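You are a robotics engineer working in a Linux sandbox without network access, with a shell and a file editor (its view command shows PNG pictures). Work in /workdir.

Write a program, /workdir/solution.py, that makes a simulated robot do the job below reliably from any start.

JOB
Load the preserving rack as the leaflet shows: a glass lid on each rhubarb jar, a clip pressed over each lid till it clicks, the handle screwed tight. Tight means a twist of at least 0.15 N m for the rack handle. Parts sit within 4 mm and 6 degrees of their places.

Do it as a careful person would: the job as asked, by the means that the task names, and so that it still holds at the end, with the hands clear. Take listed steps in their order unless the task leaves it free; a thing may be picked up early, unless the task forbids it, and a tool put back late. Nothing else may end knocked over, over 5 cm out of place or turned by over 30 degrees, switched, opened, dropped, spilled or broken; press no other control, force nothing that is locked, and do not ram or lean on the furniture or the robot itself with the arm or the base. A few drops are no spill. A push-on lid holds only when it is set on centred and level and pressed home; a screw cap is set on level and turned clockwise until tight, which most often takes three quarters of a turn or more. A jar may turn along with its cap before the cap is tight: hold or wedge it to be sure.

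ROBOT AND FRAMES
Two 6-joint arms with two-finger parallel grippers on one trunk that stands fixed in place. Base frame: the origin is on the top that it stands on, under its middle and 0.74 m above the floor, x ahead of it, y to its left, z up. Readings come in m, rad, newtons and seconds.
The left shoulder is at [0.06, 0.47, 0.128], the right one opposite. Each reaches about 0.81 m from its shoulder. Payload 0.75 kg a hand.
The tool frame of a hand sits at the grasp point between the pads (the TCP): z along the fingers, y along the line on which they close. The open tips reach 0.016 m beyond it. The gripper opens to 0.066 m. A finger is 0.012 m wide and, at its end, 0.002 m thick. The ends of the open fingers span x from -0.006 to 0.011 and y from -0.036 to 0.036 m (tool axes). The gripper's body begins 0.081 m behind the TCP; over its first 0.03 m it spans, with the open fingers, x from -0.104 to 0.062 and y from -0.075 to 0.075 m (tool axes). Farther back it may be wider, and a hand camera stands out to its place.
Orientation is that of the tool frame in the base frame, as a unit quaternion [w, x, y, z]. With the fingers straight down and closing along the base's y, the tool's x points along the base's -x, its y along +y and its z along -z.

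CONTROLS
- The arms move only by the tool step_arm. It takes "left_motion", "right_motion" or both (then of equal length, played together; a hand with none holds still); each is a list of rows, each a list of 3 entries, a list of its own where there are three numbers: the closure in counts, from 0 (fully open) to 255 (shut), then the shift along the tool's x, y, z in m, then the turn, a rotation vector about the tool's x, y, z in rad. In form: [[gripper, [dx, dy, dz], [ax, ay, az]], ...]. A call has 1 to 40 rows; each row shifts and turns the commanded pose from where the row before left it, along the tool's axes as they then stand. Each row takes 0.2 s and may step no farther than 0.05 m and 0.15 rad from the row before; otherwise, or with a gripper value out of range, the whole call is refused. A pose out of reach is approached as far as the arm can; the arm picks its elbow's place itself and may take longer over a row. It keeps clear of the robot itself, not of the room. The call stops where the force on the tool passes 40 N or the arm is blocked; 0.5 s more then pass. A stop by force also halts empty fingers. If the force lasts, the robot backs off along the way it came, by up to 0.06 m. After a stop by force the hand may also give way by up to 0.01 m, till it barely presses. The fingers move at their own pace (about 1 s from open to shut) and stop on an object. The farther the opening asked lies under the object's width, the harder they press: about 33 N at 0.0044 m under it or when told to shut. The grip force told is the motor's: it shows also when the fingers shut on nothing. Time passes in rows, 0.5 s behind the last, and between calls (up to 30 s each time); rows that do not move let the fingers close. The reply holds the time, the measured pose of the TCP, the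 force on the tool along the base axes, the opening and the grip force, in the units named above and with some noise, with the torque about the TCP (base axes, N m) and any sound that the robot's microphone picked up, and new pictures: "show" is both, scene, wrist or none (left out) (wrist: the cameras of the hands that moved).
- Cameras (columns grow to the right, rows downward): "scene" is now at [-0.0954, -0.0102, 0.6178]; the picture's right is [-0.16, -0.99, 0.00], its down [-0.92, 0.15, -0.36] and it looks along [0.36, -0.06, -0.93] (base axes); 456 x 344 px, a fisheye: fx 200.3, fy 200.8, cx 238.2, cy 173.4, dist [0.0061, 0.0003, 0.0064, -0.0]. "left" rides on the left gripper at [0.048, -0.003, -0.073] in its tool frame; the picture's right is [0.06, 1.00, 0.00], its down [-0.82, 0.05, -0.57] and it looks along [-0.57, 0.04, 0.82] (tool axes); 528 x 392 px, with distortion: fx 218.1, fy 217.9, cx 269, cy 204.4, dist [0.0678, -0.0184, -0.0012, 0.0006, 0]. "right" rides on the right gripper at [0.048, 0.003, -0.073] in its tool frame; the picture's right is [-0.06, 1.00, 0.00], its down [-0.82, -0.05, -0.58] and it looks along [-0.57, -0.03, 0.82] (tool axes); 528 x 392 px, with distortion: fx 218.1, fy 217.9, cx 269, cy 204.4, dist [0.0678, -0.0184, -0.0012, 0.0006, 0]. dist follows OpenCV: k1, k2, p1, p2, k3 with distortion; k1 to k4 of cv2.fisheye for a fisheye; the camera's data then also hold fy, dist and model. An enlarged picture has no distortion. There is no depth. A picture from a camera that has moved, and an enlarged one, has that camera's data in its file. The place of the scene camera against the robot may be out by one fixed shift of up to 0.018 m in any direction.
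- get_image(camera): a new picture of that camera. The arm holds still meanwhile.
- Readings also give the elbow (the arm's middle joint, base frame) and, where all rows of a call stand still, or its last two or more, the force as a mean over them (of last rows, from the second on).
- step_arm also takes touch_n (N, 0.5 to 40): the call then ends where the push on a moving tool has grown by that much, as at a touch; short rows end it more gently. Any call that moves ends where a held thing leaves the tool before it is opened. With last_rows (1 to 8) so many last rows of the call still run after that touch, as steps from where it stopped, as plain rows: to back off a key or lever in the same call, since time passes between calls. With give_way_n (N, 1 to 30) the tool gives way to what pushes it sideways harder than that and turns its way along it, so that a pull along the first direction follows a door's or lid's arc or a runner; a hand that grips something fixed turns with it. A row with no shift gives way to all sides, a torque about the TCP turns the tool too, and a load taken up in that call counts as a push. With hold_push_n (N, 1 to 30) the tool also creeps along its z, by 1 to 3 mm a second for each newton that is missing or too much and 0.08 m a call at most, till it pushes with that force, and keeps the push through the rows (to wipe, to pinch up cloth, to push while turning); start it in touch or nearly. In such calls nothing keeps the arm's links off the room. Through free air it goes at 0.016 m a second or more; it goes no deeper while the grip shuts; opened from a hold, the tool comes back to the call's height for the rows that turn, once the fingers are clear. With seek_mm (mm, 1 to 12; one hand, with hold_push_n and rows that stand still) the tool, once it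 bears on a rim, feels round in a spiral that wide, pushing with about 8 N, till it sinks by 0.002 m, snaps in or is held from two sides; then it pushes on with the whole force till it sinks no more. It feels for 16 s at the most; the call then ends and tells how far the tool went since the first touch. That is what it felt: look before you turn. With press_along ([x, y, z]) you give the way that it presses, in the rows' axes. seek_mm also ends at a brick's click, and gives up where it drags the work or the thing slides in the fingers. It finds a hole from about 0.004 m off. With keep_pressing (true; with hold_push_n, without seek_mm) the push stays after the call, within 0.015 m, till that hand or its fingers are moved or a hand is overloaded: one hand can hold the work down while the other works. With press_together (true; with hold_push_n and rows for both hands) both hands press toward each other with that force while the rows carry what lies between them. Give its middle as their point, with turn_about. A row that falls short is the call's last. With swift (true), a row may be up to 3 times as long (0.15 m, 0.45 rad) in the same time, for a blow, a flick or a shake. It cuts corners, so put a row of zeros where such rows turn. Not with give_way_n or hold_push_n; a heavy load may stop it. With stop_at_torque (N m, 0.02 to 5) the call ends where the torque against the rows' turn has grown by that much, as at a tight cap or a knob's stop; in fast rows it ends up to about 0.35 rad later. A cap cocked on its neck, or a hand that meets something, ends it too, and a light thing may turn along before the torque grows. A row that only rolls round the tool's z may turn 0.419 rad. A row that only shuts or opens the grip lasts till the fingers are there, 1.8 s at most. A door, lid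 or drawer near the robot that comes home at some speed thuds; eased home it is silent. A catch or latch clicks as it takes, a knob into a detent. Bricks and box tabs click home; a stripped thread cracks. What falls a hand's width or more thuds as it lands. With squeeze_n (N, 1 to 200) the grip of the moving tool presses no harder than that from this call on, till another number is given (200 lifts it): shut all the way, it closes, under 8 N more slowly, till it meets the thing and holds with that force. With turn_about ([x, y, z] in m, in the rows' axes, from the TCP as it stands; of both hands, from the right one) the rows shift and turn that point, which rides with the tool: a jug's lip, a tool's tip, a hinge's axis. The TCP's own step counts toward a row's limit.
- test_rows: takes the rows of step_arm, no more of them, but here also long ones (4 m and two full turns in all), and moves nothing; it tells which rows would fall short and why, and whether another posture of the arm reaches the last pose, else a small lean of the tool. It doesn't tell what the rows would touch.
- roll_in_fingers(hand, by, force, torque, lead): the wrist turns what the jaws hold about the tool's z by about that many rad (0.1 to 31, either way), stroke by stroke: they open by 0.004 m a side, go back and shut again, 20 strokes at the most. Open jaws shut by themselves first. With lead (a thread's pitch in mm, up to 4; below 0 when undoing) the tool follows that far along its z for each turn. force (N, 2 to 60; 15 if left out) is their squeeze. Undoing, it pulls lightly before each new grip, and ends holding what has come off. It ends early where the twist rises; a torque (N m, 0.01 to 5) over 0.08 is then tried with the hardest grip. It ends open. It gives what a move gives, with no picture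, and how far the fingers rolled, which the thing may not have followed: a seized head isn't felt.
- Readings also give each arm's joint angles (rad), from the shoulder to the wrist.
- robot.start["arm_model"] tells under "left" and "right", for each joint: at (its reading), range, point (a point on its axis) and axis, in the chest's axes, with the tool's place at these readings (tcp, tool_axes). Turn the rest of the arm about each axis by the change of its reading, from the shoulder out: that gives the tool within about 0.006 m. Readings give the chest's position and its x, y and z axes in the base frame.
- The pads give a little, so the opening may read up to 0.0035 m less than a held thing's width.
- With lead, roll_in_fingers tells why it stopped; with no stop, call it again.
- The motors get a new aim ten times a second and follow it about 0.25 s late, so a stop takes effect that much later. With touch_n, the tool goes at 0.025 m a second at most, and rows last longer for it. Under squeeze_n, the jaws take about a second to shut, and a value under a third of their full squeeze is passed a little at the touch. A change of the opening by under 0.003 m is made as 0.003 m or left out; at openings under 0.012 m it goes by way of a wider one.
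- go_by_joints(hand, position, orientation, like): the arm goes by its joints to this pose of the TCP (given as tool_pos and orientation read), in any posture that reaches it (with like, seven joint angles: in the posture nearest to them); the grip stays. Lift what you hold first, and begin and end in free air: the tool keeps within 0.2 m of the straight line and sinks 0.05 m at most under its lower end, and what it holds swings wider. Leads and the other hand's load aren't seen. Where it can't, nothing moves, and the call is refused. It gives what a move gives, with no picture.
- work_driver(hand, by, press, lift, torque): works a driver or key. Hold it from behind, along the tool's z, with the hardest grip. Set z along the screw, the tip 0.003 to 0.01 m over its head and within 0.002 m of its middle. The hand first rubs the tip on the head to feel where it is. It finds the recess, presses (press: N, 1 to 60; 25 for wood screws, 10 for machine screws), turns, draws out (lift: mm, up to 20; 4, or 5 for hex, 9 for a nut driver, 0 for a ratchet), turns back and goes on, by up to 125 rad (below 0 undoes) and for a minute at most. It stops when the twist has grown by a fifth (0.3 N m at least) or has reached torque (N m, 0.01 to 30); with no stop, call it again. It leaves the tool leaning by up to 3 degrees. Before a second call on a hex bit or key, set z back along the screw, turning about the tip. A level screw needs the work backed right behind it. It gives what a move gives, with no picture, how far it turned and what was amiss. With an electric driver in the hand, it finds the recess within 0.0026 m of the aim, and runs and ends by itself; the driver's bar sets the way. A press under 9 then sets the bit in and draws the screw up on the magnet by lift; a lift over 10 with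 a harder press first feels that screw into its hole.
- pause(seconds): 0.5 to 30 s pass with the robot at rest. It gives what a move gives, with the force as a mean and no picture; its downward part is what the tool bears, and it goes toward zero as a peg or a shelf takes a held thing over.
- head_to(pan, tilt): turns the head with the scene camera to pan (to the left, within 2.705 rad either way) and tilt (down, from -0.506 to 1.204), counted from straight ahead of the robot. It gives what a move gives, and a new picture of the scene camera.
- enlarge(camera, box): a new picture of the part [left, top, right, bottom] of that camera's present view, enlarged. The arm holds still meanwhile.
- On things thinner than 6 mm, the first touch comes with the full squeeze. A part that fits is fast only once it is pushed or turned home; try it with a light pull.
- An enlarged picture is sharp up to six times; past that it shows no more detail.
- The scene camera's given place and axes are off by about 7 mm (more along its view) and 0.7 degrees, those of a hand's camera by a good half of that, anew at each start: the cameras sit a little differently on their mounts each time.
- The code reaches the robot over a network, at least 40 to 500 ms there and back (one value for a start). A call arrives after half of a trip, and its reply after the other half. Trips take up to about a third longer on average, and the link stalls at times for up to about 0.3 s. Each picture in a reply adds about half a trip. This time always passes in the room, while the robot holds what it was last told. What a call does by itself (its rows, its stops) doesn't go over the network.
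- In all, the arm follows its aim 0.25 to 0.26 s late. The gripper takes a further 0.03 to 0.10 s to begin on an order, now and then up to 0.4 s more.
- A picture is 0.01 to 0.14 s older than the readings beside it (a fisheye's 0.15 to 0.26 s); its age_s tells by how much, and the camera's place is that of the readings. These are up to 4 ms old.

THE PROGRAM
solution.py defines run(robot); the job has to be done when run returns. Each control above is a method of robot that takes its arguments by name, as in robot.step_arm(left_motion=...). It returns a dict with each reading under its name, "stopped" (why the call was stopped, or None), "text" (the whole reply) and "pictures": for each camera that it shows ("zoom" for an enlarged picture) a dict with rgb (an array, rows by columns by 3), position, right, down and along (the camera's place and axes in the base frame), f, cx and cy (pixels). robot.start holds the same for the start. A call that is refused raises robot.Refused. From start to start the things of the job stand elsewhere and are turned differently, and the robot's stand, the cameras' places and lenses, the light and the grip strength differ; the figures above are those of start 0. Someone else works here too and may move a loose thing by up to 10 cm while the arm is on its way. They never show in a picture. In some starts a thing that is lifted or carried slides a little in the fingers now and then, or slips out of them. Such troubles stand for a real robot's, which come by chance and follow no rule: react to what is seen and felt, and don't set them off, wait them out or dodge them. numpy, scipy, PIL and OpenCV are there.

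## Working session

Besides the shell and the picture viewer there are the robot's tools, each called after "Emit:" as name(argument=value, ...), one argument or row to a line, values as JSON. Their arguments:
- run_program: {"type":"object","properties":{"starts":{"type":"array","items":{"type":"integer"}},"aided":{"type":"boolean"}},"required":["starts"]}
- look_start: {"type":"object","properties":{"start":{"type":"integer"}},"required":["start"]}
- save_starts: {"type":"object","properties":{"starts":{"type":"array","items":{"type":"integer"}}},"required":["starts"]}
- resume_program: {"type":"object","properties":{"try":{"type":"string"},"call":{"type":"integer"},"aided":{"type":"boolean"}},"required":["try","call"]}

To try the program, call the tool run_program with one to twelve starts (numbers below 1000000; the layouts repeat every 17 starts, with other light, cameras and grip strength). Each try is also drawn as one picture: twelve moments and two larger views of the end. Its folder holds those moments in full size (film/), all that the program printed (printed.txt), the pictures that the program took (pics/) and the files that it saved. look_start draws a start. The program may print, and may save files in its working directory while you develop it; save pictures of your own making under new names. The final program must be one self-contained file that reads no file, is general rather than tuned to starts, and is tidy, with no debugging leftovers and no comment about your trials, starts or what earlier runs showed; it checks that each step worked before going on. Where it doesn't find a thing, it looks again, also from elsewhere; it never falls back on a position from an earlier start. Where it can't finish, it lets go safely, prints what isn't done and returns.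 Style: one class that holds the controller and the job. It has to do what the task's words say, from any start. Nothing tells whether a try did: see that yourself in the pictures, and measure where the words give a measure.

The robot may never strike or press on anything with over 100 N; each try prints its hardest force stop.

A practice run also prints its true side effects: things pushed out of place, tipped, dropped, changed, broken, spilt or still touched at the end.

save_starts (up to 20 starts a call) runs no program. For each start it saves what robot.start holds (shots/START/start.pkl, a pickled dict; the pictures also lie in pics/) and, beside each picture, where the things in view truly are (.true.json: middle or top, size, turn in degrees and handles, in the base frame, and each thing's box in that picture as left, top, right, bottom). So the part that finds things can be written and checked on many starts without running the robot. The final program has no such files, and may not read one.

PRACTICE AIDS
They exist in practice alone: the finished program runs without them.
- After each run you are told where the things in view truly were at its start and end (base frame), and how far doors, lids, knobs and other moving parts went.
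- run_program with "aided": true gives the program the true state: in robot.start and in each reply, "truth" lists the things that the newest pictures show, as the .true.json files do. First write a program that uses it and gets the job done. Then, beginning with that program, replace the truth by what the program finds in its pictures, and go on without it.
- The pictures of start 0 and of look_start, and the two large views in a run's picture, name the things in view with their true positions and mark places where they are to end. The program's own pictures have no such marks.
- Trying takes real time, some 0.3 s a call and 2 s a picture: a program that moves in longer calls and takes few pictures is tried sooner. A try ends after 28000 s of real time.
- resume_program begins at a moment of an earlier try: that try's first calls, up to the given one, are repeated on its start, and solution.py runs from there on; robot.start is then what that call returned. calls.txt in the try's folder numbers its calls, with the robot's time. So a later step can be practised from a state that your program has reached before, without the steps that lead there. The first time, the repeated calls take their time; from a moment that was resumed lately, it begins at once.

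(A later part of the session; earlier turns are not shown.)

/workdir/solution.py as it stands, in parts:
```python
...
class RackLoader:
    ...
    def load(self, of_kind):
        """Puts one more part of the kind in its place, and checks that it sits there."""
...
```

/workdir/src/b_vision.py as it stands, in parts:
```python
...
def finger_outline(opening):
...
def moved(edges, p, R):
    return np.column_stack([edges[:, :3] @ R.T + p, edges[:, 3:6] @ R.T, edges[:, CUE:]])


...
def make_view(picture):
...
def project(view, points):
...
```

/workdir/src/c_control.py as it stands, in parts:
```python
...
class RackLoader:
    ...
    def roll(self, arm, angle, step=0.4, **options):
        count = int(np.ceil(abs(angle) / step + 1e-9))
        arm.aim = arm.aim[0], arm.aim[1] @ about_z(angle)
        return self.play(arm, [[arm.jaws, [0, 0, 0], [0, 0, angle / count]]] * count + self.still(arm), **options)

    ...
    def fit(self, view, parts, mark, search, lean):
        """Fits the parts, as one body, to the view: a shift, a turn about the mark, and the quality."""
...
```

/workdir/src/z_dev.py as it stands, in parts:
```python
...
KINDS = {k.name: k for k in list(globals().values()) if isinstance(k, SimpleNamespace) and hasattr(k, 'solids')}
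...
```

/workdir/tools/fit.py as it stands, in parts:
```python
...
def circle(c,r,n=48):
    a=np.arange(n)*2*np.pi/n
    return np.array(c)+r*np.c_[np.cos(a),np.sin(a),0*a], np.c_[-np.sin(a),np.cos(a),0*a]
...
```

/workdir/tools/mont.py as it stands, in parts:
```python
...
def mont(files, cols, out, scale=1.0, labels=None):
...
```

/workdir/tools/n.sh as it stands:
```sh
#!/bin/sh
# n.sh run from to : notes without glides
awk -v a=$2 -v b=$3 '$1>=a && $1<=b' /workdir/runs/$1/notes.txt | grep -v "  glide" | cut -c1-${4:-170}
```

```bash
cd /workdir; tools/n.sh 023_start38 603 612 150;  tools/n.sh 023_start38 633 708 150| grep -v "found" | head -70; cat tools/mont.py
```

```text
608 locate rack shift [ 0.3 -1.   0. ] turn [-0.3 -0.1 -0.5] q 0.33 skew [-2.7  1.2 -0. ]
608 wide 0.32 [-0.  -1.2  0.3]
608 locate rack shift [ 0.3 -1.   0. ] turn [-0.3 -0.1 -0.5] q 0.33 skew [-2.7  1.2 -0. ]
608 locate clip shift [-2.1  4.1  6.4] turn [-0.3  0.4  0.9] q 0.38 skew [-2.6  1.4 -0. ]
608 inspect clip [-2.1  4.1  6.4] [0.5 1.2] 0.38 true [0.397, 0.171] foot 0.068 yaw 29.0 tilt 0
608 TROUBLE the clip does not sit right ['load']
633 lens 0.46 [-4.2 -1.3  1. ]
635 locate rack shift [-0.1  0.6  0.1] turn [0.  0.4 0. ] q 0.41 skew [-2.3  1.2 -0. ]
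635 locate rack shift [-0.1  0.6  0.1] turn [0.  0.4 0. ] q 0.41 skew [-2.3  1.2 -0. ]
635 error [-1.7  0.4  2.3]
637 locate rack shift [ 2.3  0.4 -1.5] turn [-0.3 -0.3 -0.5] q 0.38 skew [-2.1  1.  -0. ]
637 locate rack shift [ 2.3  0.4 -1.5] turn [-0.3 -0.3 -0.5] q 0.38 skew [-2.1  1.  -0. ]
637 locate clip shift [-3.1  3.8  5.9] turn [-0.5  0.2  0. ] q 0.49 skew [-2.1  1.3 -0. ]
637 inspect clip [-3.1  3.8  5.9] [0.6 0.6] 0.49 true [0.397, 0.171] foot 0.068 yaw 29.0 tilt 0
639 locate clip shift [-0.   0.6  1.1] turn [-0.   0.   0.3] q 0.44 skew [-2.1  1.3 -0. ]
641 locate clip shift [-0.4 -1.1 -2.9] turn [-0.1  0.2 -1.2] q 0.43 skew [-2.1  1.2 -0. ]
645 grip clip 0.0189 0.0
647 held clip shift [ 1.3 -0.1 -3. ] turn [ 0.   0.9 -0. ] q 0.34 skew [-2.   1.2 -0. ]
649 held clip shift [ 0.2  0.1 -0.6] turn [-0.1  0.1  0. ] q 0.34 skew [-2.   1.2 -0. ]
649 locate rack shift [-0.5  0.3 -1.4] turn [ 0.8 -0.6  0.4] q 0.31 skew [-2.   1.2 -0. ]
649 wide 0.3 [ 0.5  0.4 -2.3]
649 locate rack shift [-0.5  0.3 -1.4] turn [ 0.8 -0.6  0.4] q 0.31 skew [-2.   1.2 -0. ]
651 held clip shift [ 0.2 -0.   0.1] turn [-0.  0.  0.] q 0.31 skew [-2.6  1.1 -0. ]
651 locate rack shift [-0.6  0.3 -0.1] turn [ 0.2 -0.4  0.4] q 0.30 skew [-2.6  1.1 -0. ]
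651 wide 0.3 [ 0.1  0.4 -0.5]
651 locate rack shift [-0.6  0.3 -0.1] turn [ 0.2 -0.4  0.4] q 0.30 skew [-2.6  1.1 -0. ]
654 over clip [ 0.1 -0.1 31.5] tilt 0.2
656 lowered 27.4
659 held clip shift [ 0.5 -0.1 -1.3] turn [ 0.   0.4 -0. ] q 0.31 skew [-2.8  1.2 -0. ]
659 locate rack shift [ 0.8 -1.8 -0.3] turn [-0.5 -0.4 -1. ] q 0.34 skew [-2.8  1.2 -0. ]
659 wide 0.34 [ 0.4 -2.1  0.2]
659 locate rack shift [ 0.8 -1.8 -0.3] turn [-0.5 -0.4 -1. ] q 0.34 skew [-2.8  1.2 -0. ]
666 held clip shift [ 0.6 -0.1 -0.3] turn [ 0.   0.2 -0. ] q 0.28 skew [-2.8  1.6 -0. ]
666 locate rack shift [-0.4  0.5  0.3] turn [-0.2 -0.3  0.1] q 0.33 skew [-2.8  1.6 -0. ]
666 wide 0.33 [0.1 0.1 0.4]
666 locate rack shift [-0.4  0.5  0.3] turn [-0.2 -0.3  0.1] q 0.33 skew [-2.8  1.6 -0. ]
667 over clip [ 0.4 -0.5 29.5] tilt 0.2
668 lowered 28.9
671 held clip shift [-0.1 -0.  -0. ] turn [ 0. -0. -0.] q 0.28 skew [-2.8  1.9 -0. ]
671 locate rack shift [ 0.  -0.5 -0. ] turn [-0.1 -0.1 -0.1] q 0.33 skew [-2.8  1.9 -0. ]
671 wide 0.33 [ 0.1 -0.5  0. ]
671 locate rack shift [ 0.  -0.5 -0. ] turn [-0.1 -0.1 -0.1] q 0.33 skew [-2.8  1.9 -0. ]
674 held clip shift [-0.2 -0.  -0.2] turn [ 0.  0. -0.] q 0.32 skew [-2.8  1.9 -0. ]
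674 locate rack shift [-0.2 -0.  -0.2] turn [-0.1 -0.1  0.1] q 0.34 skew [-2.8  1.9 -0. ]
674 wide 0.34 [ 0.2 -0.2 -0.2]
674 locate rack shift [-0.2 -0.  -0.2] turn [-0.1 -0.1  0.1] q 0.34 skew [-2.8  1.9 -0. ]
675 over clip [-0.  -0.8 32. ] tilt 0.2
677 lowered 29.2
680 held clip shift [ 0.6  0.1 -0.5] turn [-0.   0.1 -0. ] q 0.27 skew [-2.8  2.  -0. ]
680 locate rack shift [-0.1  0.2  0.2] turn [-0.   0.1  0. ] q 0.34 skew [-2.8  2.  -0. ]
680 wide 0.34 [-0.2  0.2  0.3]
680 locate rack shift [-0.1  0.2  0.2] turn [-0.   0.1  0. ] q 0.34 skew [-2.8  2.  -0. ]
682 held clip shift [-0.1  0.   0.1] turn [ 0.   0.  -0.1] q 0.28 skew [-2.7  2.  -0. ]
682 locate rack shift [ 0.  -0.2 -0.1] turn [-0.  -0.1 -0. ] q 0.33 skew [-2.7  2.  -0. ]
682 wide 0.33 [ 0.1 -0.4 -0.2]
682 locate rack shift [ 0.  -0.2 -0.1] turn [-0.  -0.1 -0. ] q 0.33 skew [-2.7  2.  -0. ]
683 over clip [ 0.1  0.5 30.5] tilt 0.3
684 lowered 29.5
685 TROUBLE the clip does not go home ['load', 'put']
687 STOPPED stopped in row 18 (left hand): the force on the tool passed its limit at 42 N (the readings are from after the stop); the commanded pose i
687 TROUBLE stopped in row 18 (left hand): the force on the tool passed its limit at 42 N (the readings are from after the stop); the commanded pose i
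690 STOPPED stopped in row 11 (left hand): the force on the tool passed its limit at 40 N (the readings are from after the stop); the commanded pose i
690 TROUBLE stopped in row 11 (left hand): the force on the tool passed its limit at 40 N (the readings are from after the stop); the commanded pose i
693 STOPPED stopped in row 12 (left hand): the force on the tool passed its limit at 42 N (the readings are from after the stop); the commanded pose i
693 TROUBLE stopped in row 12 (left hand): the force on the tool passed its limit at 42 N (the readings are from after the stop); the commanded pose i
696 STOPPED stopped in row 12 (left hand): the force on the tool passed its limit at 40 N (the readings are from after the stop); the commanded pose i
696 TROUBLE stopped in row 12 (left hand): the force on the tool passed its limit at 40 N (the readings are from after the stop); the commanded pose i
699 STOPPED stopped in row 11 (left hand): the force on the tool passed its limit at 40 N (the readings are from after the stop); the commanded pose i
699 TROUBLE stopped in row 11 (left hand): the force on the tool passed its limit at 40 N (the readings are from after the stop); the commanded pose i
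699 place [0. 0. 0.] 0.0
701 leaflet q 0.56 [-202.6  148.9   13.1] [29.9  1.6] 
705 STOPPED stopped in row 5 (left hand): the force on the tool passed its limit at 43 N (the readings are from after the stop); the commanded pose is
705 TEXT heard: pop
705 TROUBLE stopped in row 5 (left hand): the force on the tool passed its limit at 43 N (the readings are from after the stop); the commanded pose is
706 TEXT heard: thud, thud
import sys, cv2, numpy as np
def mont(files, cols, out, scale=1.0, labels=None):
    ims=[]
    for i,f in enumerate(files):
        im=cv2.imread(f) if isinstance(f,str) else f
        if scale!=1: im=cv2.resize(im,None,fx=scale,fy=scale,interpolation=cv2.INTER_CUBIC if scale>1 else cv2.INTER_AREA)
        im=im.copy()
        t=labels[i] if labels else (f[-28:] if isinstance(f,str) else str(i))
        cv2.putText(im,t,(3,12),cv2.FONT_HERSHEY_SIMPLEX,0.4,(0,255,255),1)
        ims.append(im)
    h=max(i.shape[0] for i in ims); w=max(i.shape[1] for i in ims)
    rows=(len(ims)+cols-1)//cols
    M=np.zeros((rows*h,cols*w,3),np.uint8)
    for k,i in enumerate(ims):
        M[k//cols*h:k//cols*h+i.shape[0],k%cols*w:k%cols*w+i.shape[1]]=i
    cv2.imwrite(out,M)
if __name__=='__main__':
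    mont(sys.argv[4:],int(sys.argv[2]),sys.argv[1],float(sys.argv[3]))
```

```bash
cd /workdir/runs/023_start38; python3 - <<'E'
import sys; sys.path.insert(0,'/workdir/tools')
from mont import mont
import cv2
fs=['v486_held_clip.jpg','v493_held_clip.jpg','v493_locate_rack.jpg','v591_held_clip.jpg','v608_locate_clip.jpg','v637_locate_clip.jpg']
mont([cv2.imread(f)[200:700,230:830] for f in fs],3,'/workdir/view/a.png',1,fs)
E
```

```text
(no output)
```

View /workdir/view/a.png

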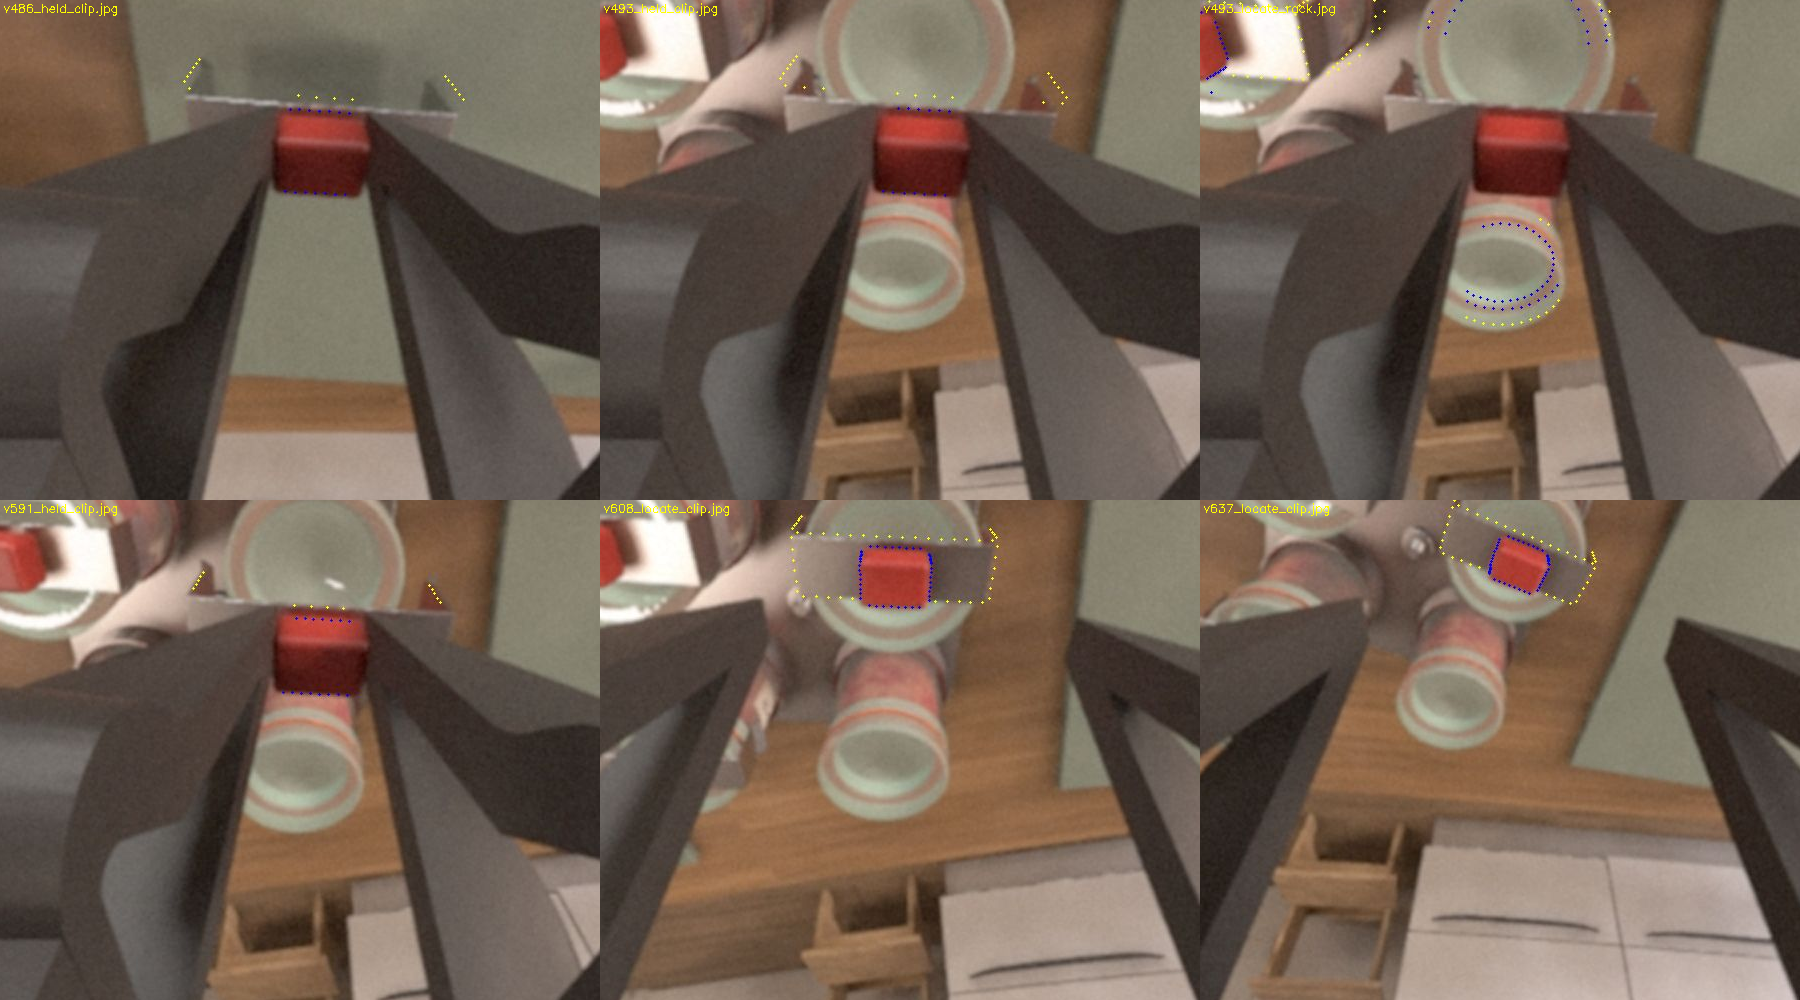

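```bash
cd /workdir; for k in jar lid clip handle; do echo == $k; for r in 022_start24 023_start34 023_start37 023_start38 023_start39 023_start40; do awk -v k=$k '/ over /{kind=$3} /lowered/{l=$3} $2=="inspect" && $3==k {s=$0; sub(/.*inspect [a-z]* /,"",s); sub(/true.*/,"",s); printf "%s L%s | ", s, l} END{print ""}' runs/$r/notes.txt | tr -s ' '; done; done; grep -h "lowered\|over handle\|down handle" runs/023_start40/notes.txt | tail -22
```

```text
== jar
[-1.3 0.4 0.8] [1.1 0. ] 0.48 L0.3 | [ 0.3 -0.9 0.4] [0.6 0. ] 0.53 L0.0 | [-0.2 -0.6 1.2] [0.8 0. ] 0.52 L1.0 | [ 0.1 -0.2 0.1] [0.5 0. ] 0.53 L-0.0 | 
[0.1 0.1 1.2] [1. 0.] 0.53 L0.2 | [0.1 0.7 0.9] [0.5 0. ] 0.52 L0.5 | [0.1 0.1 1. ] [1. 0.] 0.52 L-0.3 | [0. 0.5 1.2] [0.1 0. ] 0.54 L0.9 | 
[-0.6 -1.1 1. ] [1.1 0. ] 0.51 L0.8 | [-0.7 -0.7 3.4] [1.3 0. ] 0.51 L2.4 | [-0. 0. 1.6] [0.5 0. ] 0.52 L2.0 | [-0.2 -0.3 -0.7] [0.6 0. ] 0.53 L-0.2 | 
[ 0.2 -0.5 -0.5] [1.3 0. ] 0.54 L0.5 | [ 0.8 -5.2 -2.2] [1.1 0. ] 0.55 L-1.6 | [-1.2 0.1 0.9] [0.4 0. ] 0.53 L-1.6 | [-0.3 -0.6 -0.3] [1.1 0. ] 0.53 L-0.5 | [0. 0.5 0.3] [0.2 0. ] 0.57 L-0.4 | 
[ 0.1 -0.5 0.6] [0.9 0. ] 0.52 L1.3 | [-0.3 0.1 0.6] [0.5 0. ] 0.55 L-0.1 | [ 0.7 -0.2 0. ] [0.6 0. ] 0.51 L0.2 | [-0. -0.4 0. ] [0.4 0. ] 0.55 L5.0 | 
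[ 0.2 -0.5 1.1] [1.4 0. ] 0.5 L0.2 | [0. 0. 0.7] [0.5 0. ] 0.52 L1.5 | [0. 0.5 2. ] [0.7 0. ] 0.52 L1.5 | [-0.5 -0.5 0.6] [0.5 0. ] 0.53 L0.5 | 
== lid
[-0.2 -0.3 -1.5] [0.9 0. ] 0.6 L-0.5 | [ 1.2 0. -2.7] [0.3 0. ] 0.56 L-1.1 | [-0.2 -0.4 -0.4] [0.2 0. ] 0.61 L0.2 | [ 0. 0.6 -3.1] [0.8 0. ] 0.57 L-1.5 | 
[-1. -0.8 -1.3] [0.2 0. ] 0.56 L2.2 | [-0.1 -1.1 -1.7] [0.2 0. ] 0.59 L0.8 | [-0.4 -1.7 -1.3] [0.4 0. ] 0.57 L0.0 | [ 1.3 -1.1 -3.2] [0.6 0. ] 0.56 L-2.3 | 
[-0.2 1.1 -1. ] [0.2 0. ] 0.59 L0.1 | [-1. -2.3 -3.1] [0.2 0. ] 0.57 L0.9 | [ 1.7 -0.3 0.5] [0.6 0. ] 0.62 L2.1 | [ 0.6 0.2 -2.6] [0.8 0. ] 0.63 L-1.0 | 
[-0.4 0.2 -3.3] [1.2 0. ] 0.49 L-2.0 | [-2.1 -1.1 -2.9] [1.5 0. ] 0.5 L-1.6 | [-1.3 -1.9 -1.9] [0.5 0. ] 0.57 L-1.6 | [-0.1 -1.3 -1.8] [0.1 0. ] 0.59 L0.7 | 
[ 0.7 -0.9 -2. ] [0.3 0. ] 0.61 L-1.0 | [ 0.2 0.1 -2.1] [0.3 0. ] 0.61 L-1.1 | [-0.2 -0.4 -2.1] [0.4 0. ] 0.58 L-1.1 | [ 0.8 0.4 -2.1] [0.6 0. ] 0.59 L-1.8 | 
[ 1.4 -1. -0.8] [0.6 0. ] 0.6 L-0.2 | [ 1.9 0.4 -2.1] [0.4 0. ] 0.57 L0.8 | [ 0.6 -0.6 -0.4] [0.4 0. ] 0.63 L-0.2 | [ 0.7 -0.5 -1.9] [0.1 0. ] 0.63 L1.5 | 
== clip
[-0.2 1.5 1.6] [0.1 1.8] 0.45 L0.4 | [-0.9 -0.3 -1.8] [0.3 2.7] 0.49 L-3.1 | [-0.3 -0. 1.2] [0.8 0.7] 0.43 L0.9 | [-1.1 0.8 -0.3] [0.3 1.2] 0.48 L-2.3 | 
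[1.3 0.8 2.2] [0.5 0.6] 0.5 L-1.0 | [ 0.3 0.1 -1.2] [0.4 0.1] 0.54 L-1.3 | [-0.1 1.4 1.5] [0.4 0.4] 0.47 L2.2 | [-1.5 0.5 -0.8] [1. 0.2] 0.49 L-0.9 | 
[-0.2 -1.3 -0.7] [0.3 3.1] 0.53 L-0.3 | [-0.4 0.7 -2.4] [0.4 1.5] 0.57 L1.1 | [-0.1 1.8 0.4] [0.5 3.4] 0.54 L-2.4 | [-0.8 -1.1 0.9] [1.6 0. ] 0.56 L1.1 | 
[-0.4 3.9 2.2] [0.2 0.3] 0.43 L-0.4 | [-0.1 2. 4.4] [0.5 0.6] 0.47 L-0.7 | [ 1.7 14.2 7.8] [0.2 0.4] 0.1 L3.4 | [-2.1 4.1 6.4] [0.5 1.2] 0.38 L1.2 | [-3.1 3.8 5.9] [0.6 0.6] 0.49 L1.2 | 
[-0.9 0.6 -0.4] [1.2 0.9] 0.52 L-0.8 | [-0.4 0.4 -0.8] [0.8 0.4] 0.55 L-0.9 | [0.2 0.7 0. ] [0.5 1.5] 0.52 L-2.2 | [-1. 0.4 0.6] [0.4 0.1] 0.55 L0.8 | 
[-1.3 0.8 1.4] [1.6 0.4] 0.54 L2.3 | [-1.3 0.3 -0.4] [1.4 0.1] 0.54 L-2.0 | [-0.5 2. 1.8] [1.5 1. ] 0.52 L-0.7 | [-0.7 -0.2 0.3] [0.8 1.1] 0.53 L-2.2 | 
== handle
[0.2 7.6 1.8] [3.7 0. ] 0.16 L4.9 | [10.1 -5. -3.6] [1.5 0. ] 0.14 L4.9 | [12.6 -5.5 -0.2] [2. 0.] 0.15 L4.9 | [ 6.6 -4.4 -0.6] [2.2 0. ] 0.15 L4.9 | 
[-1.7 0.6 1.2] [1.9 0. ] 0.3 L-0.9 | 
[-0.9 -0.6 0.7] [1.3 0. ] 0.25 L-0.7 | 

[-0.6 0.7 0.5] [2.4 0. ] 0.35 L-0.6 | 
[-1.2 0.5 1.3] [0.3 0. ] 0.32 L-0.2 | 
527 lowered -2.2
569 over handle [-1.6  0.7  8.9] tilt 0.4
576 lowered 1.3
578 down handle [ 6.4 -3.   5.3] tilt 0.1
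582 over handle [-0.3  0.5  8.3] tilt 0.1
588 lowered 2.7
591 down handle [-1.9  0.3  4.3] tilt 1.8
596 over handle [-2.2  1.2  8.6] tilt 2.1
600 lowered 4.1
603 down handle [0.5 0.3 5.5] tilt 0.8
612 over handle [ 0.3 -1.6  9.1] tilt 0.8
617 lowered 4.2
620 down handle [-0.4 -3.4  5.6] tilt 1.2
629 over handle [0.2 0.4 8.3] tilt 1.5
633 lowered 4.4
636 down handle [1.7 1.3 5.6] tilt 1.4
640 over handle [-1.1 -1.6  8.6] tilt 1.2
644 lowered 4.1
647 down handle [-2.6 -1.8  5.7] tilt 1.8
652 over handle [-3.4  1.8  8.7] tilt 1.7
659 lowered -0.2
662 down handle [-3.9  2.   0.7] tilt 1.5
```

```bash
cd /workdir; tools/n.sh 023_start34 860 873 220; ls runs/023_start34/film; python3 - <<'E'
import sys,pickle,json,cv2,numpy as np
sys.path.insert(0,'/workdir'); sys.path.insert(0,'/workdir/tools')
import solution as S
print(sorted(__import__('os').listdir('runs/023_start38/pics'))[:6])
L=pickle.load(open('runs/023_start38/log.pkl','rb'))
print(L[492][3])
E
```

```text
862 DONE screwing the handle tight t 1219
862 place [0. 0. 0.] 0.0
864 leaflet q 0.61 [-215.9  139.2    8.7] [28.8  0.9] 
868 grip leaflet 0.0025 32.0
870 STOPPED stopped in row 36 (left hand): the force on the tool passed its limit at 46 N (the readings are from after the stop); the commanded pose is now the measured one
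870 TROUBLE stopped in row 36 (left hand): the force on the tool passed its limit at 46 N (the readings are from after the stop); the commanded pose is now the measured one ['return_leaflet', 'move_leaflet', 'follow_lane
871 lowered 79.7
00_0s.png
01_70s.png
02_183s.png
03_361s.png
04_680s.png
05_935s.png
06_1176s.png
07_1269s.png
08_1282s.png
09_1290s.png
10_1295s.png
11_1300s.png
['000_left.json', '000_left.png', '000_right.json', '000_right.png', '000_scene.json', '000_scene.png']
{'left': {'position': array([0.4, 0.2, 0.2]), 'right': array([0.8, 0.6, 0.1]), 'down': array([ 0.4, -0.7,  0.6]), 'along': array([ 0.4, -0.5, -0.8]), 'f': 218.1, 'cx': 269.0, 'cy': 204.4, 'fy': 217.9, 'dist': array([ 0.1, -0. , -0. ,  0. ,  0. ]), 'model': 'radial', 'age_s': 0.092}}
```

```bash
cd /workdir; for r in 34 37 39 40; do echo == $r; grep -B1 "over handle\|down handle" runs/023_start$r/notes.txt | grep -v "^--" | python3 -c "
import sys,re,numpy as np
for l in sys.stdin:
    if 'TRUE' in l:
        m=re.findall(r'true \[([^\]]*)\] foot (\S+) yaw \S+ tilt (\d+)',l); a,b=[np.array(eval(x[0])) for x in m]; t=((a-b)*1e3).round(),m[0][1],m[0][2]
    else: print(l.strip(),'   true',*t)
"; done; grep "held handle\|locate rack" runs/023_start40/notes.txt | awk '$1>540 && $1<665' | cut -c1-120 | uniq
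```

```text
== 34
628 over handle [-0.5 -0.3  8.2] tilt 0.2    true [0. 0.] 0.028 1
638 down handle [ 4.6 -3.6  5.2] tilt 0.5    true [ 5. -3.] 0.025 1
644 over handle [-0.4  0.3  8.2] tilt 0.6    true [0. 1.] 0.028 1
654 down handle [-3.   2.2  0.4] tilt 1.2    true [0. 0.] 0.02 0
== 37
567 over handle [-0.1 -0.1  9.3] tilt 0.1    true [1. 0.] 0.03 1
578 down handle [ 7.  -2.9  3.8] tilt 0.4    true [ 6. -2.] 0.025 1
587 over handle [ 1.8 -1.6  7. ] tilt 0.6    true [ 1. -1.] 0.028 1
597 down handle [ 2.7 -1.8 -0.9] tilt 1.1    true [0. 0.] 0.02 0
== 39
642 over handle [-0.8  0.5  7.6] tilt 0.2    true [0. 0.] 0.027 0
650 down handle [ 3.3 -5.1  4.8] tilt 0.3    true [ 4. -5.] 0.025 0
656 over handle [0.2 0.7 8.5] tilt 0.5    true [1. 1.] 0.029 0
667 down handle [-2.   1.3  0.2] tilt 0.5    true [0. 0.] 0.02 0
== 40
569 over handle [-1.6  0.7  8.9] tilt 0.4    true [ 1. -1.] 0.028 1
578 down handle [ 6.4 -3.   5.3] tilt 0.1    true [ 7. -4.] 0.025 0
582 over handle [-0.3  0.5  8.3] tilt 0.1    true [ 1. -1.] 0.028 0
591 down handle [-1.9  0.3  4.3] tilt 1.8    true [ 1. -1.] 0.02 2
596 over handle [-2.2  1.2  8.6] tilt 2.1    true [2. 0.] 0.028 1
603 down handle [0.5 0.3 5.5] tilt 0.8    true [ 3. -1.] 0.025 1
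612 over handle [ 0.3 -1.6  9.1] tilt 0.8    true [ 3. -3.] 0.028 1
620 down handle [-0.4 -3.4  5.6] tilt 1.2    true [ 3. -5.] 0.025 1
629 over handle [0.2 0.4 8.3] tilt 1.5    true [4. 0.] 0.027 1
636 down handle [1.7 1.3 5.6] tilt 1.4    true [5. 1.] 0.025 1
640 over handle [-1.1 -1.6  8.6] tilt 1.2    true [ 2. -3.] 0.028 1
647 down handle [-2.6 -1.8  5.7] tilt 1.8    true [ 2. -3.] 0.025 1
652 over handle [-3.4  1.8  8.7] tilt 1.7    true [1. 0.] 0.028 1
662 down handle [-3.9  2.   0.7] tilt 1.5    true [0. 0.] 0.02 0
548 held handle shift [ 1.4 -0.   1.1] turn [ 0.1  0.8 -0. ] q 0.46 skew [0.2 0.1 0. ]
550 held handle shift [ 0.3  0.1 -0.3] turn [ 0.1  1.1 -0. ] q 0.29 skew [0.2 0.1 0. ]
550 locate rack shift [-1.6 -0.8  0.8] turn [ 0.4  0.2 -0.2] q 0.54 skew [0.2 0.1 0. ]
558 held handle shift [ 0.2  0.  -0.5] turn [ 0.   0.2 -0. ] q 0.29 skew [ 0.1 -0.1  0. ]
558 locate rack shift [ 1.  -0.3 -1.2] turn [-0.5 -0.3 -0.2] q 0.53 skew [ 0.1 -0.1  0. ]
560 held handle shift [0.3 0.3 0.4] turn [-0.  -0.4  0. ] q 0.31 skew [0.1 0.3 0. ]
560 locate rack shift [ 0.3  0.2 -0.2] turn [-0.3 -0.2 -0. ] q 0.49 skew [0.1 0.3 0. ]
589 held handle shift [-1.  -0.3  0.4] turn [ 0.3  2.3 -0.2] q 0.26 skew [0.1 0.5 0. ]
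601 held handle shift [ 1.1 -0.1 -0.9] turn [-0.1 -0.7  0. ] q 0.33 skew [0.1 0.5 0. ]
618 held handle shift [ 0.2  0.1 -0.2] turn [-0.   0.6  0. ] q 0.30 skew [0.1 0.5 0. ]
634 held handle shift [-0.1  0.1  0.3] turn [ 0.1  0.3 -0. ] q 0.29 skew [0.1 0.5 0. ]
645 held handle shift [ 0.2  0.  -0.4] turn [ 0.   0.9 -0. ] q 0.29 skew [0.1 0.5 0. ]
660 held handle shift [-0.  -0.2  0.4] turn [-0.4 -0.2  0.3] q 0.27 skew [0.1 0.5 0. ]
```

```bash
cd /workdir; ls runs/023_start38/pics | sed -n '7,12p;300,304p'; cat > tools/replay.py <<'E'
"""rebuild the views of a run: View(run, call) -> view, tool pose, opening"""
import sys,pickle,json,cv2,os,numpy as np
sys.path.insert(0,'/workdir'); import solution as S
from functools import lru_cache
@lru_cache(None)
def log(run): return pickle.load(open(f'/workdir/runs/{run}/log.pkl','rb'))
@lru_cache(None)
def fits(run): return pickle.load(open(f'/workdir/runs/{run}/fits.pkl','rb'))
@lru_cache(None)
def files(run):
    fs=sorted(f for f in os.listdir(f'/workdir/runs/{run}/pics') if f.endswith('png') and not f.startswith('000')); out={}; k=0
    for i,e in enumerate(log(run)):
        for c in e[3]: out[i+1]=fs[k]; k+=1
    return out
def opening(run,call,hand='left'):
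    return next(e[2][hand+'_opening'] for e in log(run)[:call][::-1] if hand+'_opening' in e[2])
def view(run,fit):
    call=fit[0]; (cam,pic),=log(run)[call-1][3].items()
    v=S.make_view(dict(pic,rgb=cv2.imread(f'/workdir/runs/{run}/pics/'+files(run)[call])[:,:,::-1])); v.eye,v.axes=fit[2].copy(),fit[3].copy(); v.cam=cam
    return v
def mask(v,p,R,w,corners):
    v.hidden[:]=0
    for side in(-1,1):
        rim=np.linspace(corners,np.roll(corners,-1,0),6).reshape(-1,3)*[1,side,1]
        cv2.fillConvexPoly(v.hidden,cv2.convexHull(S.project(v,rim@R.T+p).astype(np.int32)),1)
def old(w): return np.array([[0.01, w - 0.002, 0.019], [-0.006, w - 0.002, 0.019], [-0.03, w + 0.002, -0.05],[0.02, w + 0.004, -0.06], [0.03, w + 0.05, -0.055], [0.022, w + 0.026, -0.02]])
def part(t):
    from types import SimpleNamespace as N
    return N(kind=S.KINDS[t[0]],p=t[1].copy(),R=t[2].copy())
E
python3 - <<'E'
import sys; sys.path.insert(0,'/workdir/tools')
from replay import *; from mont import mont
ims=[]
for run,kind,n in (('023_start38','clip',8),('023_start34','clip',2),('023_start37','lid',2),('023_start39','jar',2),('023_start40','handle',3),('023_start37','clip',2)):
    f=[f for f in fits(run) if f[1]=='held' and f[4][0][0]==kind][n]; v=view(run,f); w=opening(run,f[0])/2; p,R=f[9]
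    mask(v,p,R,w,old(w)); im=cv2.resize(v.rgb[:,:,::-1].copy(),None,fx=2,fy=2,interpolation=cv2.INTER_CUBIC)
    cs,_=cv2.findContours(cv2.resize(v.hidden,None,fx=2,fy=2),cv2.RETR_LIST,cv2.CHAIN_APPROX_NONE); cv2.drawContours(im,cs,-1,(0,255,0),1)
    for q in S.project(v,S.moved(S.finger_outline(2*w),p,R)[:,:3]): cv2.circle(im,tuple(int(z) for z in (q+.5)*2),1,(0,255,255),-1)
    ims.append(im[150:600,230:830])
mont(ims,3,'/workdir/view/a.png')
E
```

```text
002_left.json
002_left.png
004_right.json
004_right.png
008_scene.json
008_scene.png
660_scene.png
661_zoom.json
661_zoom.png
662_zoom.json
662_zoom.png
```

View /workdir/view/a.png

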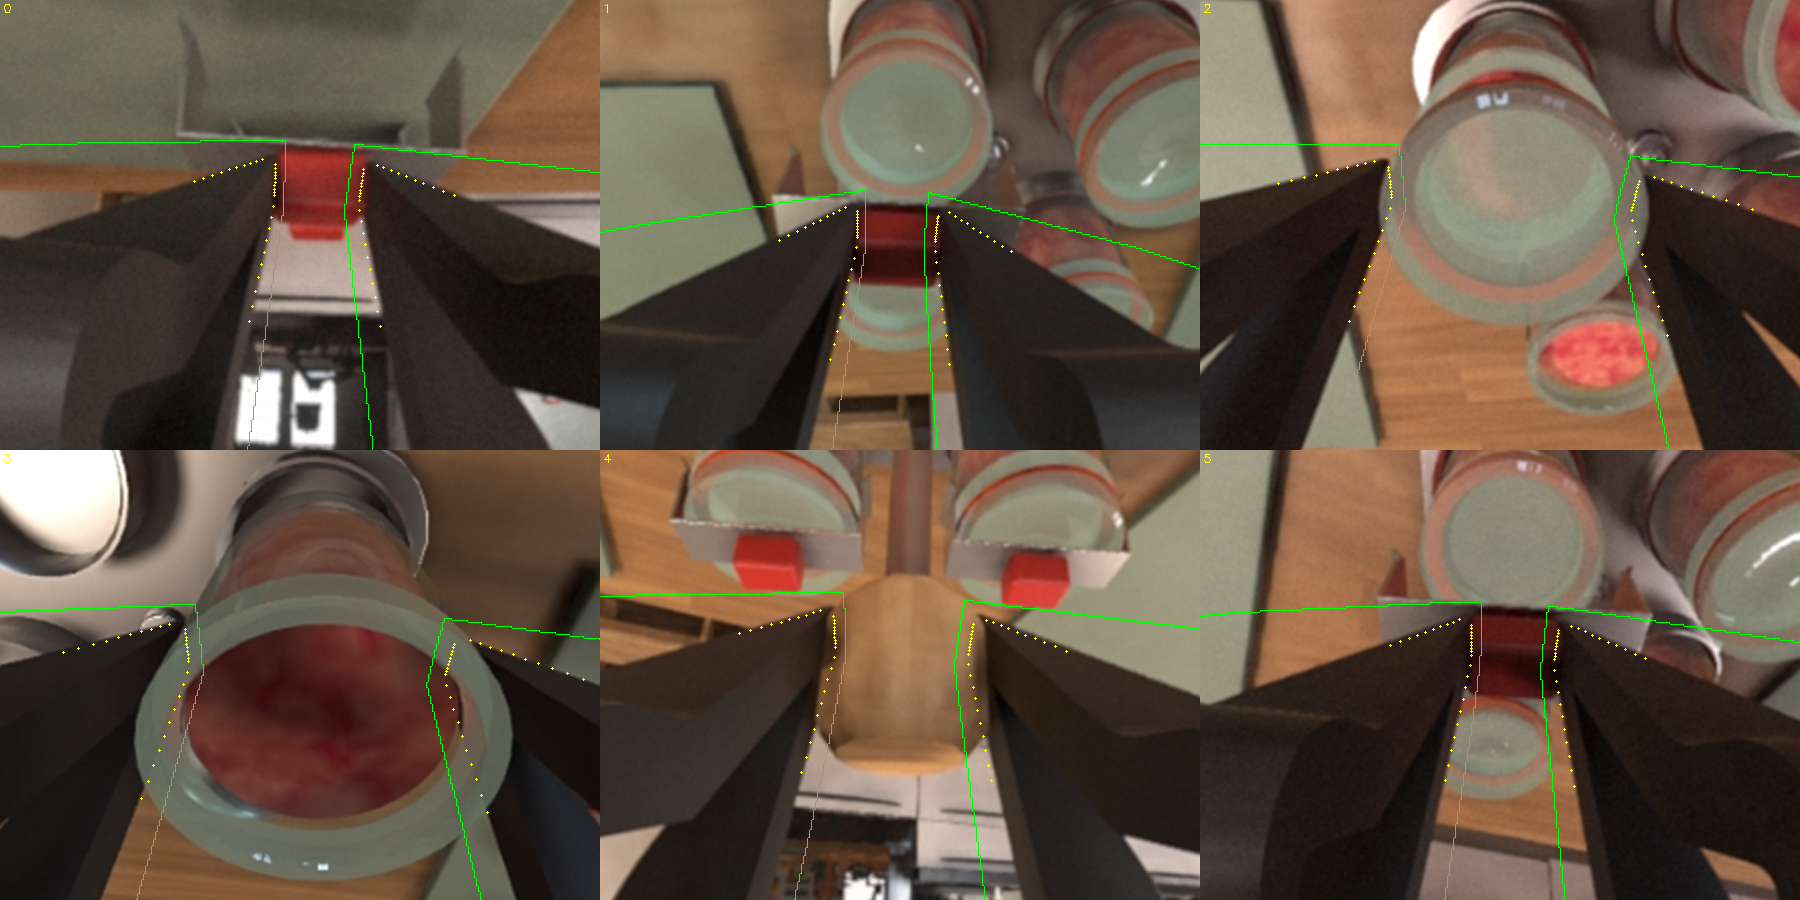

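```bash
cd /workdir; cat >> tools/replay.py <<'E'
def new(w): return np.array([[0.009, w - 0.0015, 0.018], [-0.005, w - 0.0015, 0.018], [-0.03, w + 0.003, -0.05], [0.024, w + 0.004, -0.05], [0.026, w + 0.04, -0.055], [0.009, w + 0.004, 0.018]])
E
python3 - <<'E'
import sys; sys.path.insert(0,'/workdir/tools')
from replay import *; from mont import mont
ims=[]
for run,kind,n,what in (('023_start38','clip',8,'held'),('023_start34','clip',2,'held'),('023_start37','lid',2,'held'),('023_start39','jar',2,'locate'),('023_start40','handle',3,'held'),('023_start37','clip',2,'locate')):
    f=[f for f in fits(run) if f[1]==what and f[4][0][0]==kind][n]; v=view(run,f); w=opening(run,f[0])/2; p,R=f[9]
    mask(v,p,R,w,new(w)); im=((v.rgb[:,:,::-1]/255.)**.6*255).astype(np.uint8).copy()
    cs,_=cv2.findContours(v.hidden,cv2.RETR_LIST,cv2.CHAIN_APPROX_NONE); cv2.drawContours(im,cs,-1,(0,255,0),1)
    ims.append(im)
mont(ims,3,'/workdir/view/a.png')
E
```

```text
(no output)
```

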